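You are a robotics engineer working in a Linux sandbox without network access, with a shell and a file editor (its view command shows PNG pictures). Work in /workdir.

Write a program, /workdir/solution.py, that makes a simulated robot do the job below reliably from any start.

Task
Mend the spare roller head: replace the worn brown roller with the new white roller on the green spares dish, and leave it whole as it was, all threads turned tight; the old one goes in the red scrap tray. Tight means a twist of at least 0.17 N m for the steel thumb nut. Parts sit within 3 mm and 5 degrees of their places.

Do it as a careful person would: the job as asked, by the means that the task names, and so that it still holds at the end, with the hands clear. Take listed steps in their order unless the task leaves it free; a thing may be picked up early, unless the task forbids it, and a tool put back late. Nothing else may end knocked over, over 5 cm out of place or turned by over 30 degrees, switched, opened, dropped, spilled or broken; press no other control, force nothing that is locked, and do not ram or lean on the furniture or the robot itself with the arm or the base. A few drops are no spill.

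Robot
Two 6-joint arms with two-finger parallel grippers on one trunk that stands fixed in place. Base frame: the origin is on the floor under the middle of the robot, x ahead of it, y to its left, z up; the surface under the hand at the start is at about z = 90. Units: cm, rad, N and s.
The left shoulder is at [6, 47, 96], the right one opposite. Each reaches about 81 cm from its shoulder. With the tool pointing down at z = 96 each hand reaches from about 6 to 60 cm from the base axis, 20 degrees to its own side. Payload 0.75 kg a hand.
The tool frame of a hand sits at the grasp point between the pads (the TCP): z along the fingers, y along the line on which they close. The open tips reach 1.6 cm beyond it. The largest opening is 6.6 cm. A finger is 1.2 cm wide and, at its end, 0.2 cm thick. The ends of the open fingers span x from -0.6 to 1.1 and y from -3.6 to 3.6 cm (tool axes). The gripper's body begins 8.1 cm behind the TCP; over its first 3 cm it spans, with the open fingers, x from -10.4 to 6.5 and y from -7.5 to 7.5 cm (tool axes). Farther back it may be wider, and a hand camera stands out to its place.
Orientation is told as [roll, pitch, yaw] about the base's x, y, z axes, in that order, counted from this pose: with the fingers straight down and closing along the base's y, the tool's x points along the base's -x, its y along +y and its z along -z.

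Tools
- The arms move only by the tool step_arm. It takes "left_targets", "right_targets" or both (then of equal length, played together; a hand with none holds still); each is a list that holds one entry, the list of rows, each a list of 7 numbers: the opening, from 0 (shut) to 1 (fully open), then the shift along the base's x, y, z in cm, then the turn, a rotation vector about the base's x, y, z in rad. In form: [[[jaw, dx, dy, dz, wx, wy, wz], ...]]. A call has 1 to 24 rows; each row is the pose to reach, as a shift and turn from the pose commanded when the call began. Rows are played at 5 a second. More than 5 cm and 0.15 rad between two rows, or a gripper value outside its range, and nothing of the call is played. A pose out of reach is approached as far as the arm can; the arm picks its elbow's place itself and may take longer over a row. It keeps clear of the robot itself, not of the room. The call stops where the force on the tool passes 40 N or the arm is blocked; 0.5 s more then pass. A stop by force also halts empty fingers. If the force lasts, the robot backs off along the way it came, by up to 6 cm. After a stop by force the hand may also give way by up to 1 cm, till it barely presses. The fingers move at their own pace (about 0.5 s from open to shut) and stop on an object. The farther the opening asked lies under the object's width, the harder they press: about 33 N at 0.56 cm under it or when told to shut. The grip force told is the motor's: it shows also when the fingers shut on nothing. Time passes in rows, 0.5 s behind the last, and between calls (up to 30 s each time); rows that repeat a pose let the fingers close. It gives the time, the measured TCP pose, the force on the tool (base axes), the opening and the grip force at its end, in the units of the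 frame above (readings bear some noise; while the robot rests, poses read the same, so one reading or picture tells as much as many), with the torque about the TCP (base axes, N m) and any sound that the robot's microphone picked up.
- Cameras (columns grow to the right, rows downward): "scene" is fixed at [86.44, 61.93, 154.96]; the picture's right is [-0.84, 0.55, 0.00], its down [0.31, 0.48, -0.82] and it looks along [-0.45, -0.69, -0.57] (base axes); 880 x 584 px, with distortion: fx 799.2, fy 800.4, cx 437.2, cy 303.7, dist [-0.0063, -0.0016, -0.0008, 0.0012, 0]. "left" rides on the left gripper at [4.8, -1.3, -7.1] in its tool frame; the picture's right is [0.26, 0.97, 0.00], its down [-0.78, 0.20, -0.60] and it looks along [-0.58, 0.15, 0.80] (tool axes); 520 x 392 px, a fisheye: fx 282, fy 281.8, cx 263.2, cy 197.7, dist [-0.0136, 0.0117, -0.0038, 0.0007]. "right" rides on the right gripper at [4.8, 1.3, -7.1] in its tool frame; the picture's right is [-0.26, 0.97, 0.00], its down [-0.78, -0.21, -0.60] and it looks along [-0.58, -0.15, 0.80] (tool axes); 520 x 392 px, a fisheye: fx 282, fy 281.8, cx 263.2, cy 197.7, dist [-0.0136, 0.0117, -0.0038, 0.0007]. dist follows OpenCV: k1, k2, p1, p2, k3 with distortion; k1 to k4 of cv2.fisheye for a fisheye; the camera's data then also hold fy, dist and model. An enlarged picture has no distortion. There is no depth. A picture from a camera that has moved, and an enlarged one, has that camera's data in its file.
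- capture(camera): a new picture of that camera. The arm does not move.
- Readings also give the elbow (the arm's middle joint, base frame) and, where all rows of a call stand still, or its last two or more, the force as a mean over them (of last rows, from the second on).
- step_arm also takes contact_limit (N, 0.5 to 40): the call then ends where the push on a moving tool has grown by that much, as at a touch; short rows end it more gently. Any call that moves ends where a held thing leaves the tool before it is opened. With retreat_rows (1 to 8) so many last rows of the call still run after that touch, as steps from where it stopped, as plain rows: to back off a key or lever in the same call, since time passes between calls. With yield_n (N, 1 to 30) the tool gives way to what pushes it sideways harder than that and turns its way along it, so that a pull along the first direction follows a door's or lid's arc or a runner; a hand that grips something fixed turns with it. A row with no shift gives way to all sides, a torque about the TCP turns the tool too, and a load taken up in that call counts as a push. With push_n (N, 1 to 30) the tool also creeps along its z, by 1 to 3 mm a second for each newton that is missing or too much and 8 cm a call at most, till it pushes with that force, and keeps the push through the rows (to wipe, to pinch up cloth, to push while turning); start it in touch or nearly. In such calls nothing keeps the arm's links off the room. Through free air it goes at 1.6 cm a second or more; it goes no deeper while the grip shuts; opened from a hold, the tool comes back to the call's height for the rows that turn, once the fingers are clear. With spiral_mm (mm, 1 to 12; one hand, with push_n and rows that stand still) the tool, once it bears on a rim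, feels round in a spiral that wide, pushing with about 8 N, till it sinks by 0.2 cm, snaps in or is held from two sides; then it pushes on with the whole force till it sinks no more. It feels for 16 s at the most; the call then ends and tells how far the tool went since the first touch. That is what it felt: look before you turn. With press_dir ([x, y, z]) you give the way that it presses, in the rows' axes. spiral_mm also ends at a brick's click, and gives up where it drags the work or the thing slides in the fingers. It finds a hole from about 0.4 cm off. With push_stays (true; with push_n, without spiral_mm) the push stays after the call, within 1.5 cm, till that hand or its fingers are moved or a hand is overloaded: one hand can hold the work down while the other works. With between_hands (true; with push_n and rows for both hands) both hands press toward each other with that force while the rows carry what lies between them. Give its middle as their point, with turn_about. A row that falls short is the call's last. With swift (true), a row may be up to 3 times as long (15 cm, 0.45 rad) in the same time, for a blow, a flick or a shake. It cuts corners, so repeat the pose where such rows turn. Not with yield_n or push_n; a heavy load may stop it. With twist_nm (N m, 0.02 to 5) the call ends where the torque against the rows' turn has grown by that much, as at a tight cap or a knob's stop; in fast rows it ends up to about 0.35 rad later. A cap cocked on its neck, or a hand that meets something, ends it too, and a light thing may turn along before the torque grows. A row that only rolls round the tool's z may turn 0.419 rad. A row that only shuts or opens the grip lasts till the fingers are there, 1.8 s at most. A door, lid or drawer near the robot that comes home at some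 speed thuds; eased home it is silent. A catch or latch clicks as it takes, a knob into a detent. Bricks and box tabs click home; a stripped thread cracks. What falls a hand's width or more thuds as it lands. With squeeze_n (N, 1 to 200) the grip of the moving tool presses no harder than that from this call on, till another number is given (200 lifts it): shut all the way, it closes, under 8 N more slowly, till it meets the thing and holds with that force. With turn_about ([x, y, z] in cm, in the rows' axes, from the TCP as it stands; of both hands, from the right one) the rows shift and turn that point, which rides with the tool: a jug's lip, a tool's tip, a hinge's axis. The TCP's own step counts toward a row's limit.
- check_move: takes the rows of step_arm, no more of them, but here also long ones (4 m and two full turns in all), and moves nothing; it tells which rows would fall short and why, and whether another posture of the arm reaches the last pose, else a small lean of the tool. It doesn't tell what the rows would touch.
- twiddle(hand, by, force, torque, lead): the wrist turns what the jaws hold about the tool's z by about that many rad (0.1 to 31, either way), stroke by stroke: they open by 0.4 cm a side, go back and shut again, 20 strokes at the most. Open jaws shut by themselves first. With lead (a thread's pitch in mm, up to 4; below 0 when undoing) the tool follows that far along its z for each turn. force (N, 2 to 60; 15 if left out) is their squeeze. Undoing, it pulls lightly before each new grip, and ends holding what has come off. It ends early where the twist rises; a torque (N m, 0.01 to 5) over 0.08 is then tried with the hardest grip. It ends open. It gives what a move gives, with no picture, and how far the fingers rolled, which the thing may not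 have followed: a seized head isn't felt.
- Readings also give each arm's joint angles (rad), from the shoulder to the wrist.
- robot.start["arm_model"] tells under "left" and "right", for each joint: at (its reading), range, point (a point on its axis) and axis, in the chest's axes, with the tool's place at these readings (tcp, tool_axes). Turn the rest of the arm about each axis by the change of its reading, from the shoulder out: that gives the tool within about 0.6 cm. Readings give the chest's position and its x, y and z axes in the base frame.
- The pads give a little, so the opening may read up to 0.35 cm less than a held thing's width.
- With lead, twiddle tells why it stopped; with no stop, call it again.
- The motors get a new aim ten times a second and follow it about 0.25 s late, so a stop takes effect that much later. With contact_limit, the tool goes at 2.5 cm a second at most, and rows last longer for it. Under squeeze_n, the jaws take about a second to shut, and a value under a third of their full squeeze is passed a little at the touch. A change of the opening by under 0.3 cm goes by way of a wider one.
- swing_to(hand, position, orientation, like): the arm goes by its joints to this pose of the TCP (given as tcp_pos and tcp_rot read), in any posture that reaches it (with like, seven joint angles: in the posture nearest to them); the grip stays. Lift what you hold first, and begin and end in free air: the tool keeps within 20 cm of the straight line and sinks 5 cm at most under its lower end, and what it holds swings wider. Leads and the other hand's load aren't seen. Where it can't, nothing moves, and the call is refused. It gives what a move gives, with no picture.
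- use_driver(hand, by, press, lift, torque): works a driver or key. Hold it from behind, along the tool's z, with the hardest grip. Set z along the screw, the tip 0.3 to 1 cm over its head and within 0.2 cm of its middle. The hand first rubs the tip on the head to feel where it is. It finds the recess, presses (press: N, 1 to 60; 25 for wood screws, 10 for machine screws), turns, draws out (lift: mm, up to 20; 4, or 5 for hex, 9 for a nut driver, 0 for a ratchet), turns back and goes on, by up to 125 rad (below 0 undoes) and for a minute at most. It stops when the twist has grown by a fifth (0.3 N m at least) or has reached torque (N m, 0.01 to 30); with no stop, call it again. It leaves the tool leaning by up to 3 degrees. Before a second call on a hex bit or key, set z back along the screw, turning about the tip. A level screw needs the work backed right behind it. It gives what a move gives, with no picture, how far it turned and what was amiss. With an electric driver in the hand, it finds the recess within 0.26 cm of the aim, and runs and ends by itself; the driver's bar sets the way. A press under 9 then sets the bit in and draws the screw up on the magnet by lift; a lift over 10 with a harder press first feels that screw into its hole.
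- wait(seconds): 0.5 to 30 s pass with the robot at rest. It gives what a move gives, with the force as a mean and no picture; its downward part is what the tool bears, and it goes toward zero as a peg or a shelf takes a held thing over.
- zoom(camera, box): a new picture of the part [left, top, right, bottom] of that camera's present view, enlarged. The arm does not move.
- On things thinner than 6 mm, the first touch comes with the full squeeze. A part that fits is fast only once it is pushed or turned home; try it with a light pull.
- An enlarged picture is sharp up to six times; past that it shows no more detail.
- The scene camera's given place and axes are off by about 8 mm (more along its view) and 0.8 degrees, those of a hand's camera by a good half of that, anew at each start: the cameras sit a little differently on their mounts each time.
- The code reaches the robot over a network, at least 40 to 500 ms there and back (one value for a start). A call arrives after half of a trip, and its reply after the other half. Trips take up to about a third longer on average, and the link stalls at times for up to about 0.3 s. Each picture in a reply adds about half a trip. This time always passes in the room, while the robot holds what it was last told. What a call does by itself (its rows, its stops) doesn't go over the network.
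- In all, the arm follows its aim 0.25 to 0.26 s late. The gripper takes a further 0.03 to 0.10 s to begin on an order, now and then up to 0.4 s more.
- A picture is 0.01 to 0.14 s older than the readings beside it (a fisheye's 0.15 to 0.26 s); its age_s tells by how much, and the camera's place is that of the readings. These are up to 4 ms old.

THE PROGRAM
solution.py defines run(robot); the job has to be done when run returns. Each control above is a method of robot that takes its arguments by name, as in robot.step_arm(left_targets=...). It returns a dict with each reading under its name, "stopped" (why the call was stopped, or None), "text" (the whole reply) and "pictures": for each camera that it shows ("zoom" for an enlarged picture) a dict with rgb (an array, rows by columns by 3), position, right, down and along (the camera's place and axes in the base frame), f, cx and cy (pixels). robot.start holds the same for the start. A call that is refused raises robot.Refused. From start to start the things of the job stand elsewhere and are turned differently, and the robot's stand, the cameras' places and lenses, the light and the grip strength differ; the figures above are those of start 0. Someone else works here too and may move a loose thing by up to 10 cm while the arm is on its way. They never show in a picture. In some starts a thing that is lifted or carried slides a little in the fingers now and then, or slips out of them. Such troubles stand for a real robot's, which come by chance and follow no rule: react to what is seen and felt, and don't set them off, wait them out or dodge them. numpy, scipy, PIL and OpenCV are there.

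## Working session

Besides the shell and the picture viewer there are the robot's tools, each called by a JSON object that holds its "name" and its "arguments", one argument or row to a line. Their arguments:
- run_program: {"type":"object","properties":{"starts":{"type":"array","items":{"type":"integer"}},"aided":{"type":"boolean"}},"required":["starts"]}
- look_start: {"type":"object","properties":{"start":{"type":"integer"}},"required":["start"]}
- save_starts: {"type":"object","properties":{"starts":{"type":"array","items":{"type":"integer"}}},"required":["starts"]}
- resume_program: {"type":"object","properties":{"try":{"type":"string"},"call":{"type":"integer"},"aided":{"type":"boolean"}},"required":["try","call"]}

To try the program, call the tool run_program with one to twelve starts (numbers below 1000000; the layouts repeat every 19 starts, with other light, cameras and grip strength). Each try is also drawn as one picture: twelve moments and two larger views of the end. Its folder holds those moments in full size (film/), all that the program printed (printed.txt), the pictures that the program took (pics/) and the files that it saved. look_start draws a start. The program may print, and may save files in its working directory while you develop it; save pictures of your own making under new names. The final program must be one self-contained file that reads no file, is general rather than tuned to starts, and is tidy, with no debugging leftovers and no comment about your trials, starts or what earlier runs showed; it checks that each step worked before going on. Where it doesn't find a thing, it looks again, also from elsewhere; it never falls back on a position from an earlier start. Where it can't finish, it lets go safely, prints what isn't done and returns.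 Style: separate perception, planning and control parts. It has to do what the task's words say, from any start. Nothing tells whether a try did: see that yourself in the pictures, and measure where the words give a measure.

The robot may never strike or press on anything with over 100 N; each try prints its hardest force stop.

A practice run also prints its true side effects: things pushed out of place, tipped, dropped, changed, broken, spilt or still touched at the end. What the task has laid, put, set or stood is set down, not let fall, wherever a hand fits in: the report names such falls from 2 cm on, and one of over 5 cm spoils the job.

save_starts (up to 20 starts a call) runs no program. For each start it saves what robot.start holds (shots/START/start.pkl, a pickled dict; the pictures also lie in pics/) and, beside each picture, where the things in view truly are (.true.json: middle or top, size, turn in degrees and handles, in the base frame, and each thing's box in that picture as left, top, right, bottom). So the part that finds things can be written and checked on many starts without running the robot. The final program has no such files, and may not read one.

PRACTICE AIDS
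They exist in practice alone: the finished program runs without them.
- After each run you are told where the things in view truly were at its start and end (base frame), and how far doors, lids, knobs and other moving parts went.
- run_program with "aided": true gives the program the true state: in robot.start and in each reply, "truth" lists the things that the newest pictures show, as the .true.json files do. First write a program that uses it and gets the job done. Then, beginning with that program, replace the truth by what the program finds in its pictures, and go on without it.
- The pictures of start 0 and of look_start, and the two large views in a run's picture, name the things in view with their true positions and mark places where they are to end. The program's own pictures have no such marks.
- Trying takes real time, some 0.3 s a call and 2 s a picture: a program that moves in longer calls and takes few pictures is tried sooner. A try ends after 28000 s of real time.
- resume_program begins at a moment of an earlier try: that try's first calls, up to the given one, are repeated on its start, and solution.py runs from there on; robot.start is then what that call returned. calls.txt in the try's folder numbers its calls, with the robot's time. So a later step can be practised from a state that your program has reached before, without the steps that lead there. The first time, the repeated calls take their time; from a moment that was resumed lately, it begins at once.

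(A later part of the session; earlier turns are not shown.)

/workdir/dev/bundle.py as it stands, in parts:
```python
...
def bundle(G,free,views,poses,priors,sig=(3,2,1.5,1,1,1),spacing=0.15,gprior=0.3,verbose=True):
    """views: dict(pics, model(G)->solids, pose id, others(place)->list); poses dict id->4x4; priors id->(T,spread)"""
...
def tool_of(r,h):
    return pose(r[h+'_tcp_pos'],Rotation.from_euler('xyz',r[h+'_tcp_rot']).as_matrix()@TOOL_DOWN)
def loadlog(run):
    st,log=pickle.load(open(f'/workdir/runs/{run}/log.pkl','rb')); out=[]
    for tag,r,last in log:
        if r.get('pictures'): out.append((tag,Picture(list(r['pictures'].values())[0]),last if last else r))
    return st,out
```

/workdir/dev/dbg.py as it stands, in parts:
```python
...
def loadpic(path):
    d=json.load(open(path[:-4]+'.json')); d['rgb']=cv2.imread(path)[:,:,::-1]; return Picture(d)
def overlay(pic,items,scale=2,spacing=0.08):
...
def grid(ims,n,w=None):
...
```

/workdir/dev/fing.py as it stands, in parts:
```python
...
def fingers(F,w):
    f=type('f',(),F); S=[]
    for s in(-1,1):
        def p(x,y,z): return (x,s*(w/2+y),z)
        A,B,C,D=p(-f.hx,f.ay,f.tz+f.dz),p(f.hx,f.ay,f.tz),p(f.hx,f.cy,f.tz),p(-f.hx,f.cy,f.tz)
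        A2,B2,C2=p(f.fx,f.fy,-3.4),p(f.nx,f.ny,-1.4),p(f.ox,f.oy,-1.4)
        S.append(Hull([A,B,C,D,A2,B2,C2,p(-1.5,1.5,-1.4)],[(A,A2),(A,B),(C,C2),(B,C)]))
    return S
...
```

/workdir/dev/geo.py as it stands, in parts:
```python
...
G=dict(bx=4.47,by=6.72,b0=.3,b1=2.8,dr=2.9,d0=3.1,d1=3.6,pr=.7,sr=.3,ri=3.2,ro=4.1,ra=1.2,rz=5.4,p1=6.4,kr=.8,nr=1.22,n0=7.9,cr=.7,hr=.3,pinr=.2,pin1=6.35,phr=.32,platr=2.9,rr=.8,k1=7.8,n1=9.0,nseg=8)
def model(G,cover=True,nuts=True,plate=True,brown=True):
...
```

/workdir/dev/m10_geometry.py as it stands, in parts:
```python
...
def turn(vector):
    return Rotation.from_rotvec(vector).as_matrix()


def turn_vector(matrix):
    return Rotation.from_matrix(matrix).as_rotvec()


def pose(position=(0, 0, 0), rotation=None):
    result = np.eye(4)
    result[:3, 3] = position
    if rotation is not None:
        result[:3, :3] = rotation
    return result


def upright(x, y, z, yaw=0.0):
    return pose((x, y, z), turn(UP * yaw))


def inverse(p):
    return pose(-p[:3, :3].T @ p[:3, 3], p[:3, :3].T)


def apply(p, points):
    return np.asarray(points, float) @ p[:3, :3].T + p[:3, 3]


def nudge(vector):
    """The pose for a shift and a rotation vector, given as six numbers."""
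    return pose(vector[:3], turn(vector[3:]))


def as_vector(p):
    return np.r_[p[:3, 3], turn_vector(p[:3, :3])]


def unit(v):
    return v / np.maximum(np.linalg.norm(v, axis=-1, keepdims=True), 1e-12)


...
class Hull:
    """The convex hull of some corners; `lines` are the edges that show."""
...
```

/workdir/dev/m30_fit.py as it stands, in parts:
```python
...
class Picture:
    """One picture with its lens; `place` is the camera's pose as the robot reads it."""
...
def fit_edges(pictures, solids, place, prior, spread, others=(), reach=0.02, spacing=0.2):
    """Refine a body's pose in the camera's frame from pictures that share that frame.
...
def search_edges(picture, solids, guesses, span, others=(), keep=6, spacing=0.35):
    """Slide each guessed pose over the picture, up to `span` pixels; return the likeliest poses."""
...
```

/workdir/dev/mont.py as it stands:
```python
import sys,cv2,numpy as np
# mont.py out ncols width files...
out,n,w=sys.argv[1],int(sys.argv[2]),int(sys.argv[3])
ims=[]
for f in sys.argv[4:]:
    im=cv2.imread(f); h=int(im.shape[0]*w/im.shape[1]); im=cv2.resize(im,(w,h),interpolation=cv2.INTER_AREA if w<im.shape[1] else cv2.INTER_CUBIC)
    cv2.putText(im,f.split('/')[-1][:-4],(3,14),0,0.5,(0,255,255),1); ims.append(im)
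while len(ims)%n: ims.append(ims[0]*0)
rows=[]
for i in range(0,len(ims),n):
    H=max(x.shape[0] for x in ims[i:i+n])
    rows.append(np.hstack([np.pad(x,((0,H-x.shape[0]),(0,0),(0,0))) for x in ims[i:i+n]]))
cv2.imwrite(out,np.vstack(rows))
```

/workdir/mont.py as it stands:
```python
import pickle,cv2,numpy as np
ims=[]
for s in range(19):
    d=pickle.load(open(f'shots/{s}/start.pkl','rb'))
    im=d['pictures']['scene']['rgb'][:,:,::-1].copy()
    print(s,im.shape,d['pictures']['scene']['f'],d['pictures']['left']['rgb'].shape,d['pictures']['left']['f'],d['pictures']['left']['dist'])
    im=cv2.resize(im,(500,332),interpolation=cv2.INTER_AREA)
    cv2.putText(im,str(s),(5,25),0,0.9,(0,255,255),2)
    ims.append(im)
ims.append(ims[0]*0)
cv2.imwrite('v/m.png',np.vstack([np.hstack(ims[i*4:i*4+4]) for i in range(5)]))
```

View /workdir/v/a.png

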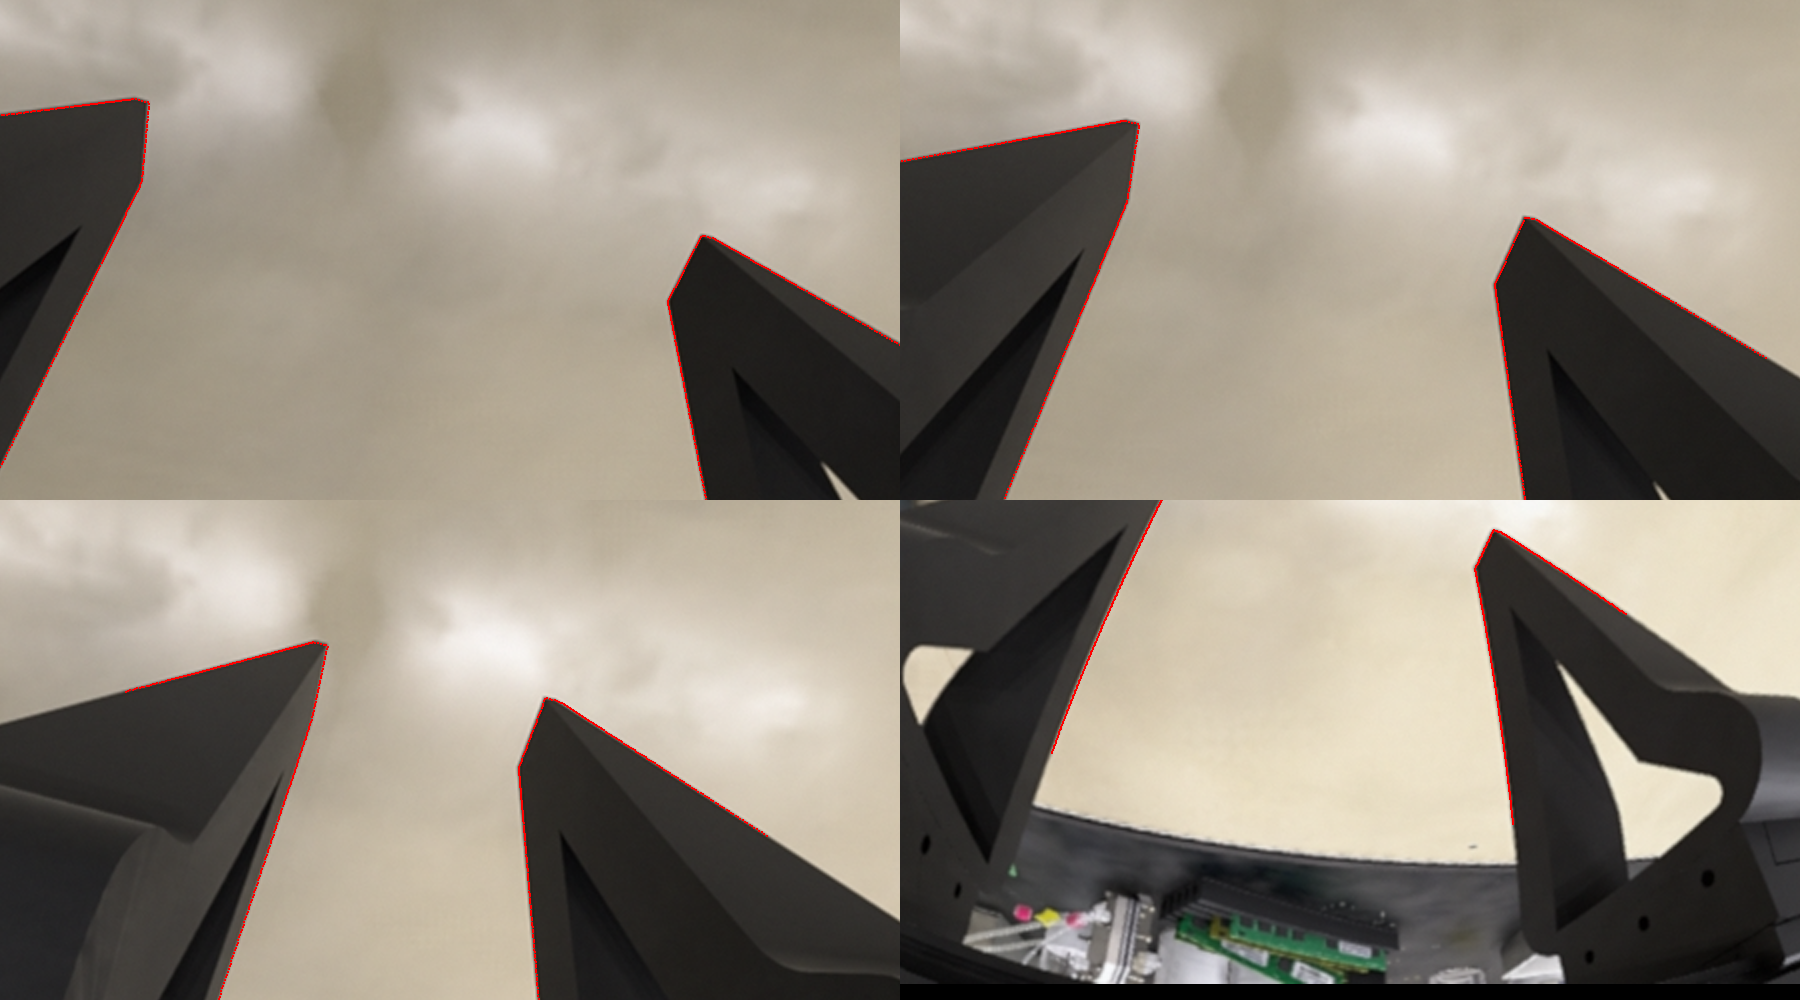

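```bash
cd /workdir/dev; cat > fing2.py <<'E'
from fing import *
F,poses=pickle.load(open('fing.pkl','rb'))
out=[]
for s in range(19):
    d=pickle.load(open(f'/workdir/shots/{s}/start.pkl','rb'))
    for h in('left','right'):
        pic=Picture(d['pictures'][h]); T=inverse(pic.place)@tool_of(d,h); S=fingers(F,6.6)
        T1=T@pose((0,0,.5))
        c=search_edges(pic,S,[T1@pose((0,0,z)) for z in(-.7,0,.7)],20,keep=3,spacing=.15)
        f=max([fit_edges([pic],S,x,T1,[.5,.5,.7,.007,.007,.007],reach=.03,spacing=.1) for x in c],key=lambda f:f.support)
        v=as_vector(inverse(T)@f.place)
        if f.support>.7: out.append(np.r_[v[:3],inverse(f.place)[:3,3]*(1,1 if h=='left' else -1,1),inverse(T)[:3,3]*(1,1 if h=='left' else -1,1)])
        if s in(1,6,13): print(s,h,round(f.support,2),v,inverse(f.place)[:3,3])
out=np.array(out); print(len(out)); print(out.mean(0)); print(out.std(0))
E
python3 fing2.py
cat > head1.py <<'E'
from fing import *
from geo import G,model
import time
F,mounts=pickle.load(open('fing.pkl','rb'))
G.update(b0=.42,b1=2.97,rz=5.3,pin1=6.3,p1=6.35)
def occ(w):
    S=[]
    for s in(-1,1):
        def p(x,y,z): return (x,s*(w/2+y),z)
        S.append(Hull([p(-.5,0,1.6),p(.5,0,1.6),p(.5,.15,1.6),p(-.5,.15,1.6),p(-3,.68,-5.4),p(1.85,.68,-5.4),p(1.85,3.3,-5.4),p(-3,3.3,-5.4)]))
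        S.append(Hull([p(x,y,z) for x,z in((1.8,-3),(2.9,-4.3),(3.,-5.2),(2.2,-6.3),(2.2,-8),(-2,-8),(-2,-5.4)) for y in(.6,2.9)]))
    return S
HP={'005_start6':(43,10),'005_start1':(33,15),'005_start13':(38,10)}
if __name__=='__main__':
    S=model(G); V=[]
    for run in HP:
        st,L=loadlog(run); L=[x for x in L if x[0]=='head']; W=upright(*HP[run],90)
        for (t,raw,r),(t,zm,_) in zip(L[::2],L[1::2]):
            t0=time.time()
            tool=tool_of(r,'left'); pr=mounts[run]@inverse(tool)@W
            O=[(occ(r['left_gripper_width']),mounts[run],.1)]
            tcp=(inverse(W)@tool)[:3,3]
            gs=[pr@pose(tcp)@nudge(np.r_[0,0,z,a,b,c])@pose(-tcp) for a in(-.06,0,.06) for b in(-.06,0,.06) for c in(-.04,.04) for z in(0,)]
            c=search_edges(raw,S,gs,24,O,keep=4)
            fs=[fit_edges([raw],S,x,pr,[2,2,2,.1,.1,.1],O,reach=.04,spacing=.3) for x in c]
            f=max(fs,key=lambda f:f.support)
            f2=fit_edges([zm],S,f.place,pr,[2,2,2,.1,.1,.1],O,reach=.01)
            true=W@inverse(f.place)@mounts[run]; true2=W@inverse(f2.place)@mounts[run]
            print(run[9:],np.round([x.support for x in fs],2),round(f2.support,2),true[:3,3]-tool[:3,3],np.degrees(turn_vector(true[:3,:3]@tool[:3,:3].T)).round(1),'| zoom-raw',(true2[:3,3]-true[:3,3]).round(2),np.degrees(turn_vector(true2[:3,:3]@true[:3,:3].T)).round(1),round(time.time()-t0,1)) if run=='005_start6' else None
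            V.append(dict(run=run,pics=[raw,zm],place=f2.place,others=O,r=r,sup=f.support))
    pickle.dump(V,open('head1.pkl','wb'))
    cv2.imwrite('/workdir/v/a.png',grid([overlay(V[i]['pics'][k],[(S,V[i]['place'],V[i]['others'])],1) for k in(0,1) for i in(0,4,7,34)],4))
E
python3 head1.py
```

```text
1 left 0.92 [ 0.009  0.356  0.464  0.001  0.002 -0.   ] [ 4.755 -1.639 -7.6  ]
1 right 0.89 [ 0.064 -0.083  0.021 -0.005 -0.001  0.005] [ 4.81   1.283 -7.053]
6 left 0.89 [-0.474  0.205  1.399  0.003 -0.001 -0.002] [ 4.94  -1.402 -8.04 ]
6 right 0.89 [-0.324  0.127  0.469 -0.006 -0.     0.004] [ 5.069  1.272 -7.532]
13 left 0.85 [-0.296 -0.03   0.09  -0.002  0.     0.006] [ 5.189 -1.257 -7.295]
13 right 0.94 [ 0.405  0.141 -0.086 -0.002  0.001 -0.004] [ 4.348  1.314 -6.926]
32
[ 0.174  0.063  0.125  4.639 -1.363 -7.214  4.812 -1.317 -7.093]
[0.347 0.197 0.495 0.336 0.193 0.438 0.081 0.067 0.111]
6 [0.57 0.57 0.57 0.57] 0.55 [-0.297  0.136  0.103] [ 0.6 -0.1 -1.2] | zoom-raw [-0.   -0.04 -0.03] [ 0.  -0.   0.2] 0.7
6 [0.65 0.65 0.65 0.65] 0.6 [-0.453  0.089  0.176] [ 0.8 -0.4 -0.9] | zoom-raw [ 0.06  0.01 -0.16] [-0.2 -0.1 -0. ] 0.6
6 [0.6 0.6 0.6 0.6] 0.59 [-0.251  0.04   0.054] [ 1.  -0.2 -0.9] | zoom-raw [ 0.01  0.04 -0.  ] [-0.2  0.1 -0.2] 0.6
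6 [0.62 0.62 0.62 0.62] 0.59 [-0.223  0.173  0.087] [ 0.7  0.1 -1.3] | zoom-raw [-0.02 -0.06 -0.  ] [ 0.  -0.   0.1] 0.6
6 [0.56 0.56 0.56 0.56] 0.54 [-0.27   0.117  0.077] [ 0.7 -0.  -1.4] | zoom-raw [ 0.   -0.01  0.01] [-0.1  0.1  0. ] 0.6
6 [0.56 0.56 0.56 0.56] 0.53 [-0.258 -0.087  0.04 ] [ 0.9 -0.3 -1.1] | zoom-raw [-0.   -0.02 -0.05] [ 0.1 -0.2  0.2] 0.7
6 [0.51 0.51 0.51 0.51] 0.53 [-0.081 -0.169 -0.007] [ 0.8  0.1 -1.2] | zoom-raw [-0.03 -0.02  0.01] [-0.1 -0.3  0.1] 0.7
6 [0.56 0.56 0.56 0.56] 0.55 [ 0.011 -0.206  0.006] [ 0.5  0.  -0.8] | zoom-raw [ 0.01 -0.02 -0.02] [ 0.1 -0.  -0.2] 0.7
6 [0.55 0.55 0.55 0.55] 0.55 [-0.091 -0.166  0.031] [ 0.7 -0.  -1.2] | zoom-raw [-0.    0.    0.01] [-0.2 -0.1  0.1] 0.7
6 [0.51 0.51 0.51 0.51] 0.52 [-0.237 -0.06   0.057] [ 0.8 -0.1 -1.2] | zoom-raw [ 0.01  0.01 -0.01] [-0.1  0.   0.1] 0.7
6 [0.58 0.58 0.58 0.58] 0.54 [-0.296  0.1    0.072] [ 0.8 -0.1 -1.3] | zoom-raw [ 0.01  0.01 -0.  ] [-0.2  0.1  0.1] 0.6
6 [0.54 0.54 0.54 0.54] 0.54 [-0.198  0.338  0.023] [ 0.6 -0.1 -1.2] | zoom-raw [-0.03 -0.02  0.02] [0.1 0.  0. ] 0.6
6 [0.46 0.46 0.46 0.46] 0.49 [-0.082  0.472  0.011] [ 0.5  0.2 -1.3] | zoom-raw [-0.02 -0.01 -0.03] [-0.1 -0.2 -0.1] 0.7
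6 [0.51 0.51 0.51 0.51] 0.5 [ 0.11   0.481 -0.016] [ 0.5  0.3 -1.2] | zoom-raw [-0.05 -0.03  0.08] [ 0.5 -0.2  0. ] 0.7
6 [0.48 0.48 0.48 0.48] 0.49 [-0.021  0.448  0.068] [ 0.7  0.2 -1.1] | zoom-raw [-0.04  0.02 -0.07] [-0.3 -0.1 -0.2] 0.7
6 [0.55 0.55 0.55 0.55] 0.53 [-0.224  0.312  0.071] [ 0.6  0.1 -1.2] | zoom-raw [-0.02 -0.01  0.01] [-0.  -0.   0.1] 0.6
6 [0.57 0.57 0.57 0.57] 0.55 [-0.304  0.111  0.102] [ 0.7 -0.1 -1.3] | zoom-raw [0.01 0.01 0.  ] [-0.2  0.2  0.1] 0.6
6 [0.59 0.59 0.59 0.59] 0.54 [-0.261  0.12   0.007] [ 1.1 -0.1 -1.2] | zoom-raw [ 0.01 -0.01 -0.03] [ 0.  -0.   0.1] 0.6
6 [0.58 0.58 0.58 0.58] 0.56 [-0.292  0.148  0.081] [ 0.7 -0.  -1.3] | zoom-raw [ 0.01 -0.01 -0.  ] [-0.1  0.1  0.1] 0.7
6 [0.64 0.64 0.64 0.64] 0.61 [-0.492  0.044  0.218] [ 0.9 -0.4 -0.7] | zoom-raw [ 0.12  0.11 -0.21] [-0.6 -0.  -0.3] 0.6
6 [0.57 0.57 0.57 0.57] 0.56 [-0.276  0.162  0.086] [ 0.7 -0.1 -1.2] | zoom-raw [-0.04 -0.03 -0.03] [-0.  -0.1  0.1] 0.7
```

View /workdir/v/a.png

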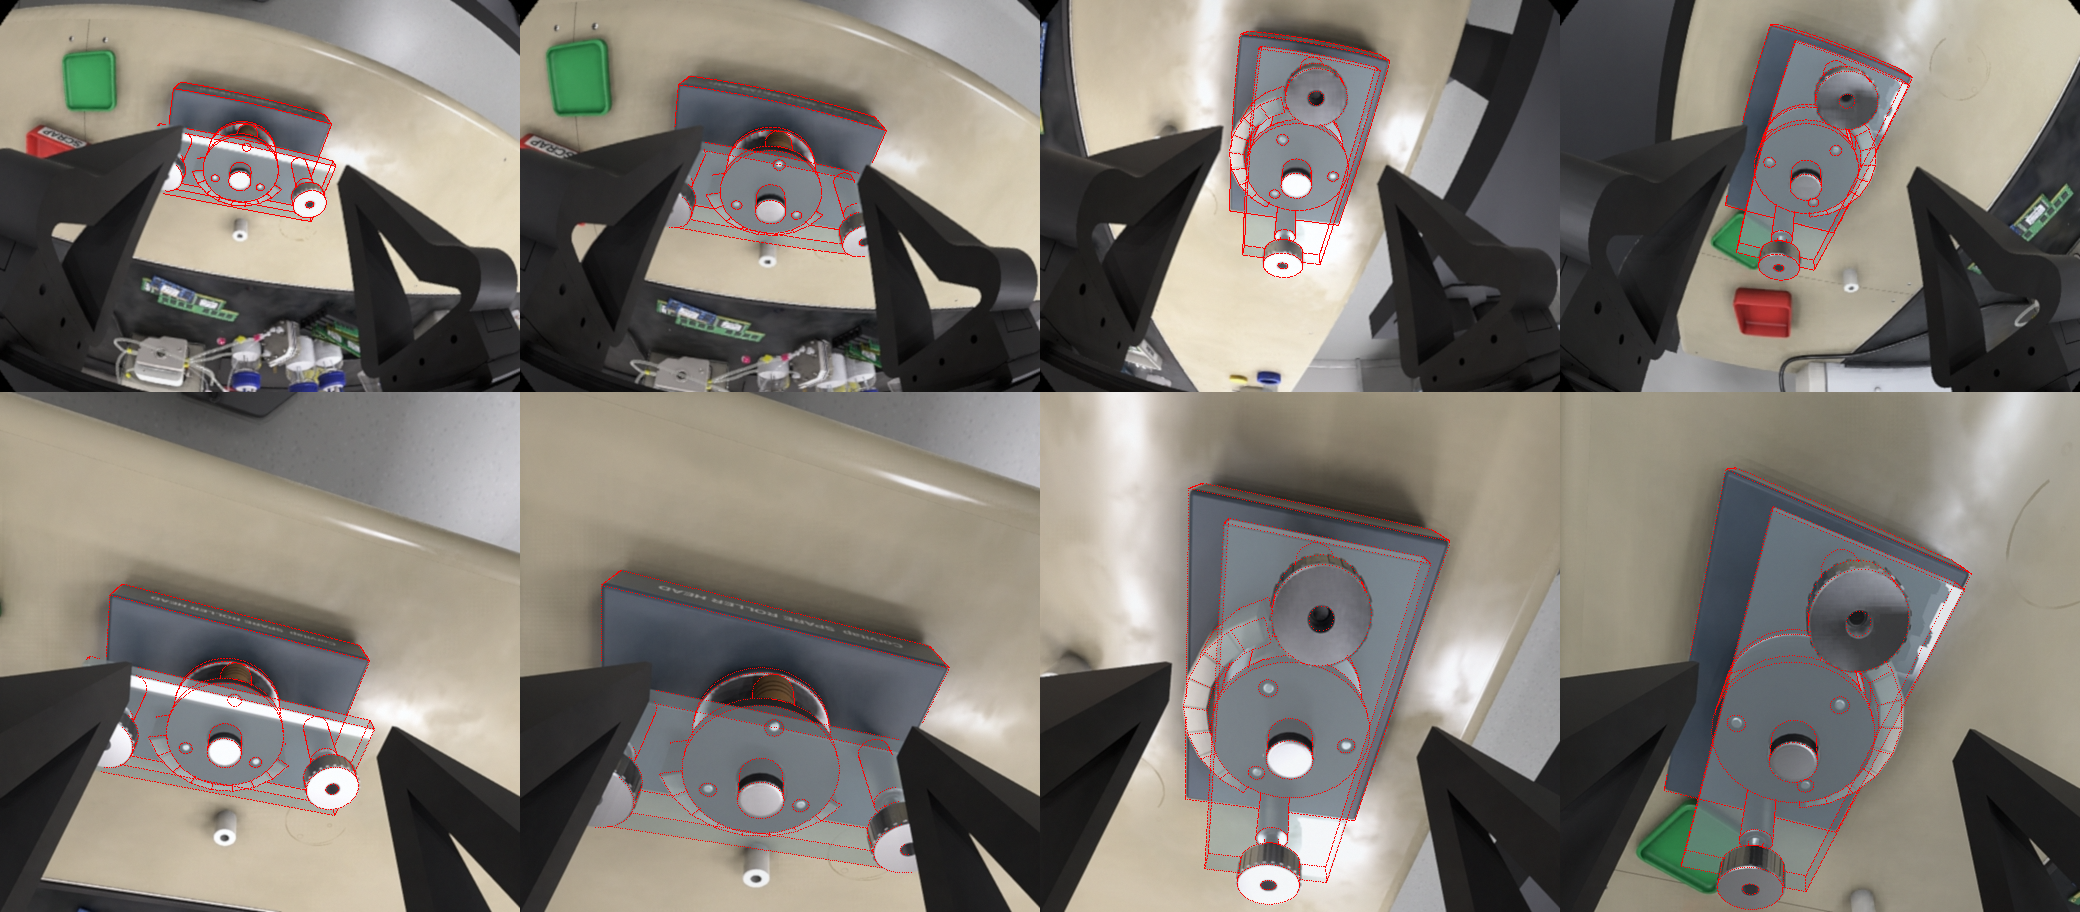

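```bash
cd /workdir/dev; cat > head2.py <<'E'
from head1 import *
V=pickle.load(open('head1.pkl','rb'))
views=[dict(pics=v['pics'][1:],id=i,model=model,others=v['others']) for i,v in enumerate(V)]
poses={i:v['place'] for i,v in enumerate(V)}; priors={i:(v['place'],[1,1,1,.05,.05,.05]) for i,v in enumerate(V)}
S=model(G)
for run,names,W in [('004_start9',['003','004','005'],upright(48,15,90)),('003_start0',['001'],upright(38,15,90))]:
    pics=[loadpic(f'/workdir/runs/{run}/pics/{n}_zoom.png') for n in names]; pr=inverse(pics[0].place)@W
    c=search_edges(pics[0],S,[pr],150,keep=2); f=max([fit_edges(pics,S,x,x,[1,1,1,.02,.02,.02],reach=.003) for x in c],key=lambda f:f.support)
    for k in range(4):
        views.append(dict(pics=pics,id=run,model=model)); poses[run]=f.place; priors[run]=(f.place,[1,1,1,.05,.05,.05])
G.update(ra=1.25)
free='bx by b0 b1 dr d0 d1 pr sr ri ro ra rz p1 kr nr n0 cr hr pinr pin1 phr platr rr k1 n1'.split()
bundle(G,free,views,poses,priors,sig=(3,2,1.5,1.2,1,1),spacing=.1731)
pickle.dump((G,poses),open('head2.pkl','wb'))
S=model(G)
cv2.imwrite('/workdir/v/a.png',grid([overlay(views[i]['pics'][k],[(S,poses[views[i]['id']],())],2,.06)[y:y+800,x:x+950] for i,k,x,y in[(-5,1,100,300),(-1,0,450,250)]],2))
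E
time python3 head2.py
```

```text
3 support 0.662
2 support 0.634
1.5 support 0.603
1.2 support 0.572
1 support 0.546
1 support 0.552
{'bx': (4.444, 0.002), 'by': (6.702, 0.002), 'b0': (0.393, 0.005), 'b1': (2.906, 0.002), 'dr': (2.893, 0.001), 'd0': (3.098, 0.004), 'd1': (3.559, 0.003), 'pr': (0.695, 0.001), 'sr': (0.28, 0.003), 'ri': (3.318, 0.002), 'ro': (4.191, 0.002), 'ra': (1.13, 0.001), 'rz': (5.145, 0.002), 'p1': (6.356, 0.002), 'kr': (0.794, 0.001), 'nr': (1.227, 0.001), 'n0': (7.922, 0.002), 'cr': (0.741, 0.003), 'hr': (0.321, 0.002), 'pinr': (0.2, 0.3), 'pin1': (6.3, 0.3), 'phr': (0.352, 0.002), 'platr': (2.905, 0.001), 'rr': (0.802, 0.001), 'k1': (7.715, 0.003), 'n1': (8.996, 0.002)}
real	0m53.144s
user	1m31.295s
sys	0m0.675s
```

View /workdir/v/a.png

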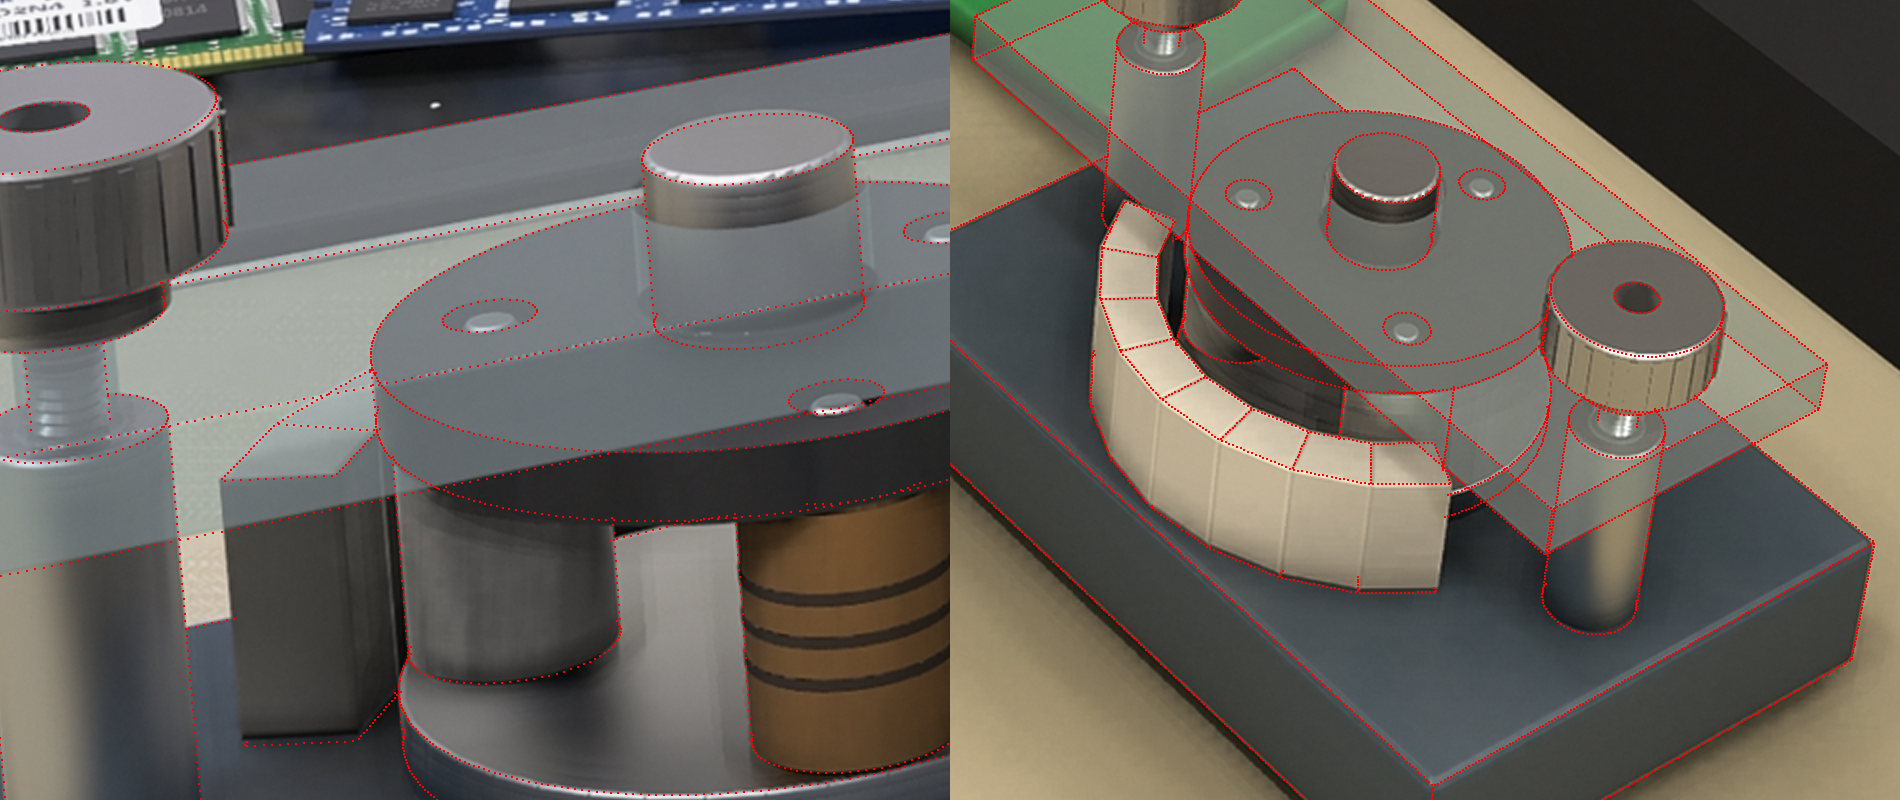

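```bash
cd /workdir/dev; cat > kin1.py <<'E'
from head1 import *
V=pickle.load(open('head1.pkl','rb')); G,poses=pickle.load(open('head2.pkl','rb'))
J=[0,1,3,4,5,6]
class Kin:
    def __init__(s,m):
        s.at=np.array(m['at'])[J]; s.pt=np.array(m['point'])[J]+(0,0,96); s.ax=unit(np.array(m['axis'])[J])
        s.T=pose(np.array(m['tcp'])+(0,0,96),Rotation.from_matrix(np.array(m['tool_axes']).T).as_matrix())
    def fk(s,q,full=False):
        T=np.eye(4); out=[]
        for p,a,d in zip(s.pt,s.ax,q-s.at):
            out.append((apply(T,p),T[:3,:3]@a)); R=turn(a*d); T=T@pose(p-R@p,R)
        return (T@s.T,out) if full else T@s.T
    def jac(s,q):
        T,o=s.fk(q,True); return T,np.array([np.r_[np.cross(a,T[:3,3]-p),a] for p,a in o]).T
    def ik(s,T,q):
        for i in range(8):
            C,Jm=s.jac(q); q=q+np.linalg.lstsq(Jm,np.r_[T[:3,3]-C[:3,3],turn_vector(T[:3,:3]@C[:3,:3].T)],rcond=None)[0]
        return q
def err(A,B): return np.r_[A[:3,3]-B[:3,3],turn_vector(A[:3,:3]@B[:3,:3].T)]
if __name__=='__main__':
  for run in HP:
    st,_=loadlog(run); K=Kin(st['arm_model']['left']); W=upright(*HP[run],90)
    D=[]
    for i,v in enumerate(V):
        if v['run']!=run: continue
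        tool=tool_of(v['r'],'left'); q0=np.array(v['r']['left_joint angles'])[J]; q=K.ik(tool,q0)
        D.append((q,tool,W@inverse(poses[i])@mounts[run],q-q0))
    print(run,'ik-q',np.abs([d[3] for d in D]).max(0))
    E=np.array([err(d[2],d[1]) for d in D]); print(' raw mean',E.mean(0)[:3],np.degrees(E.mean(0)[3:]),'std',E.std(0)[:3],np.degrees(E.std(0)[3:]))
    sc=np.r_[[1/.03]*3,[1/.002]*3]
    for name,pb in(('joints+tool',1e-5),('joints+tool+base',1)):
        def res(x): return np.concatenate([err(pose((40,10,95))@nudge(x[12:])@pose((-40,-10,-95))@K.fk(d[0]+x[:6])@nudge(x[6:12]),d[2])*sc for d in D])
        s=least_squares(lambda x:np.r_[res(x),x[:6]/.04,x[6:9]/.5,x[9:12]/.01,x[12:15]/pb,x[15:]/(.03*pb)],np.zeros(18),loss='soft_l1',f_scale=2)
        r=res(s.x).reshape(-1,6)/sc
        print(' ',name,'dq deg',np.degrees(s.x[:6]).round(2),'tool',s.x[6:9].round(2),np.degrees(s.x[9:12]).round(2),'base',s.x[12:15].round(2),np.degrees(s.x[15:]).round(2),'\n     rms',r.std(0)[:3],np.degrees(r.std(0)[3:]))
E
python3 kin1.py
```

```text
005_start6 ik-q [0.001 0.003 0.005 0.002 0.003 0.001]
 raw mean [-0.196  0.118  0.02 ] [ 0.666 -0.032 -1.134] std [0.117 0.195 0.033] [0.115 0.17  0.132]
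  joints+tool dq deg [-0.01  0.35 -0.26 -0.45  0.4  -1.15] tool [ 0.37 -0.01 -0.19] [ 0.03 -0.02  0.07] base [ 0. -0.  0.] [0. 0. 0.] 
     rms [0.041 0.024 0.038] [0.085 0.18  0.138]
  joints+tool+base dq deg [-0.06 -0.75 -0.26 -0.58  0.83 -1.51] tool [ 0.38  0.02 -0.14] [ 0.08 -0.06  0.09] base [ 0.06 -0.23 -0.91] [0.46 0.56 0.31] 
     rms [0.019 0.019 0.027] [0.088 0.166 0.146]
005_start1 ik-q [0.002 0.002 0.002 0.002 0.002 0.002]
 raw mean [-0.078 -0.248 -0.097] [ 1.022 -2.727  1.122] std [0.124 0.223 0.032] [0.324 0.167 0.231]
  joints+tool dq deg [ 1.26  0.16  0.09 -2.77 -0.88  2.48] tool [ 0.4  -0.05 -0.04] [ 0.01 -0.08 -0.14] base [-0. -0.  0.] [ 0. -0.  0.] 
     rms [0.068 0.041 0.022] [0.12  0.169 0.133]
  joints+tool+base dq deg [ 0.7  -0.97  0.24 -2.69 -0.89  1.55] tool [ 0.4   0.01 -0.08] [ 0.05 -0.09 -0.09] base [-0.22 -0.22 -0.9 ] [0.86 0.49 0.41] 
     rms [0.025 0.024 0.023] [0.107 0.146 0.134]
005_start13 ik-q [0.001 0.002 0.003 0.003 0.002 0.002]
 raw mean [-0.381 -0.109 -0.088] [-0.204 -0.077 -2.711] std [0.135 0.193 0.036] [0.227 0.16  0.126]
  joints+tool dq deg [ 0.1  -0.02  0.18  0.11 -0.3  -2.49] tool [ 0.39 -0.02  0.01] [ 0.06 -0.06  0.14] base [-0. -0. -0.] [ 0. -0.  0.] 
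     rms [0.04  0.026 0.029] [0.116 0.144 0.124]
  joints+tool+base dq deg [-0.12  0.13  0.06  0.2  -0.28 -3.06] tool [ 0.38  0.01 -0.02] [ 0.08 -0.03  0.16] base [-0.13 -0.03  0.05] [ 0.02 -0.14  0.38] 
     rms [0.023 0.017 0.029] [0.106 0.144 0.124]
```

```bash
cd /workdir/dev
cat > fr1.py <<'E'
from kin1 import *
def plot(series,name,H=150,W=1700):
    im=np.full((H*len(series),W,3),255,np.uint8)
    for k,(lab,ys) in enumerate(series):
        lo=min(np.min(y) for y in ys); hi=max(np.max(y) for y in ys)
        for y,c in zip(ys,[(255,0,0),(0,0,255),(0,150,0)]):
            P=np.c_[np.linspace(5,W-5,len(y)),H*k+H-8-(np.array(y)-lo)/(hi-lo+1e-12)*(H-16)].astype(np.int32)
            cv2.polylines(im,[P],False,c,1,cv2.LINE_AA)
            for p in P: cv2.circle(im,tuple(map(int,p)),2,c,-1)
        cv2.putText(im,f'{lab} [{lo:.4g},{hi:.4g}]',(5,H*k+14),0,.5,(0,0,0),1); cv2.line(im,(0,H*k),(W,H*k),(180,180,180))
    cv2.imwrite(name,im)
if __name__=='__main__':
  ser=[]
  for run in ['005_start6','005_start13']:
    st,log=pickle.load(open(f'/workdir/runs/{run}/log.pkl','rb')); K=Kin(st['arm_model']['left'])
    R=[r for t,r,l in log if t=='step'][-85:]
    D=[np.zeros(3)]+[np.eye(3)[ax]*.1*sg for ax in range(3) for sg in [1]*8+[-1]*14+[1]*6]
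    C=tool_of(R[0],'left'); q=np.array(R[0]['left_joint angles'])[J]; Q=[];QC=[]
    for r,d in zip(R,D):
        C=pose(d)@C; Q.append(K.ik(tool_of(r,'left'),q)); QC.append(K.ik(C,q))
    Q=np.array(Q)-Q[0];QC=np.array(QC)-QC[0]
    ser+=[(f'{run} j{j} mrad',[QC[:,j]*1e3,Q[:,j]*1e3]) for j in range(5)]
  plot(ser,'/workdir/v/a.png',H=130)
E
python3 fr1.py
```

```text
(no output)
```

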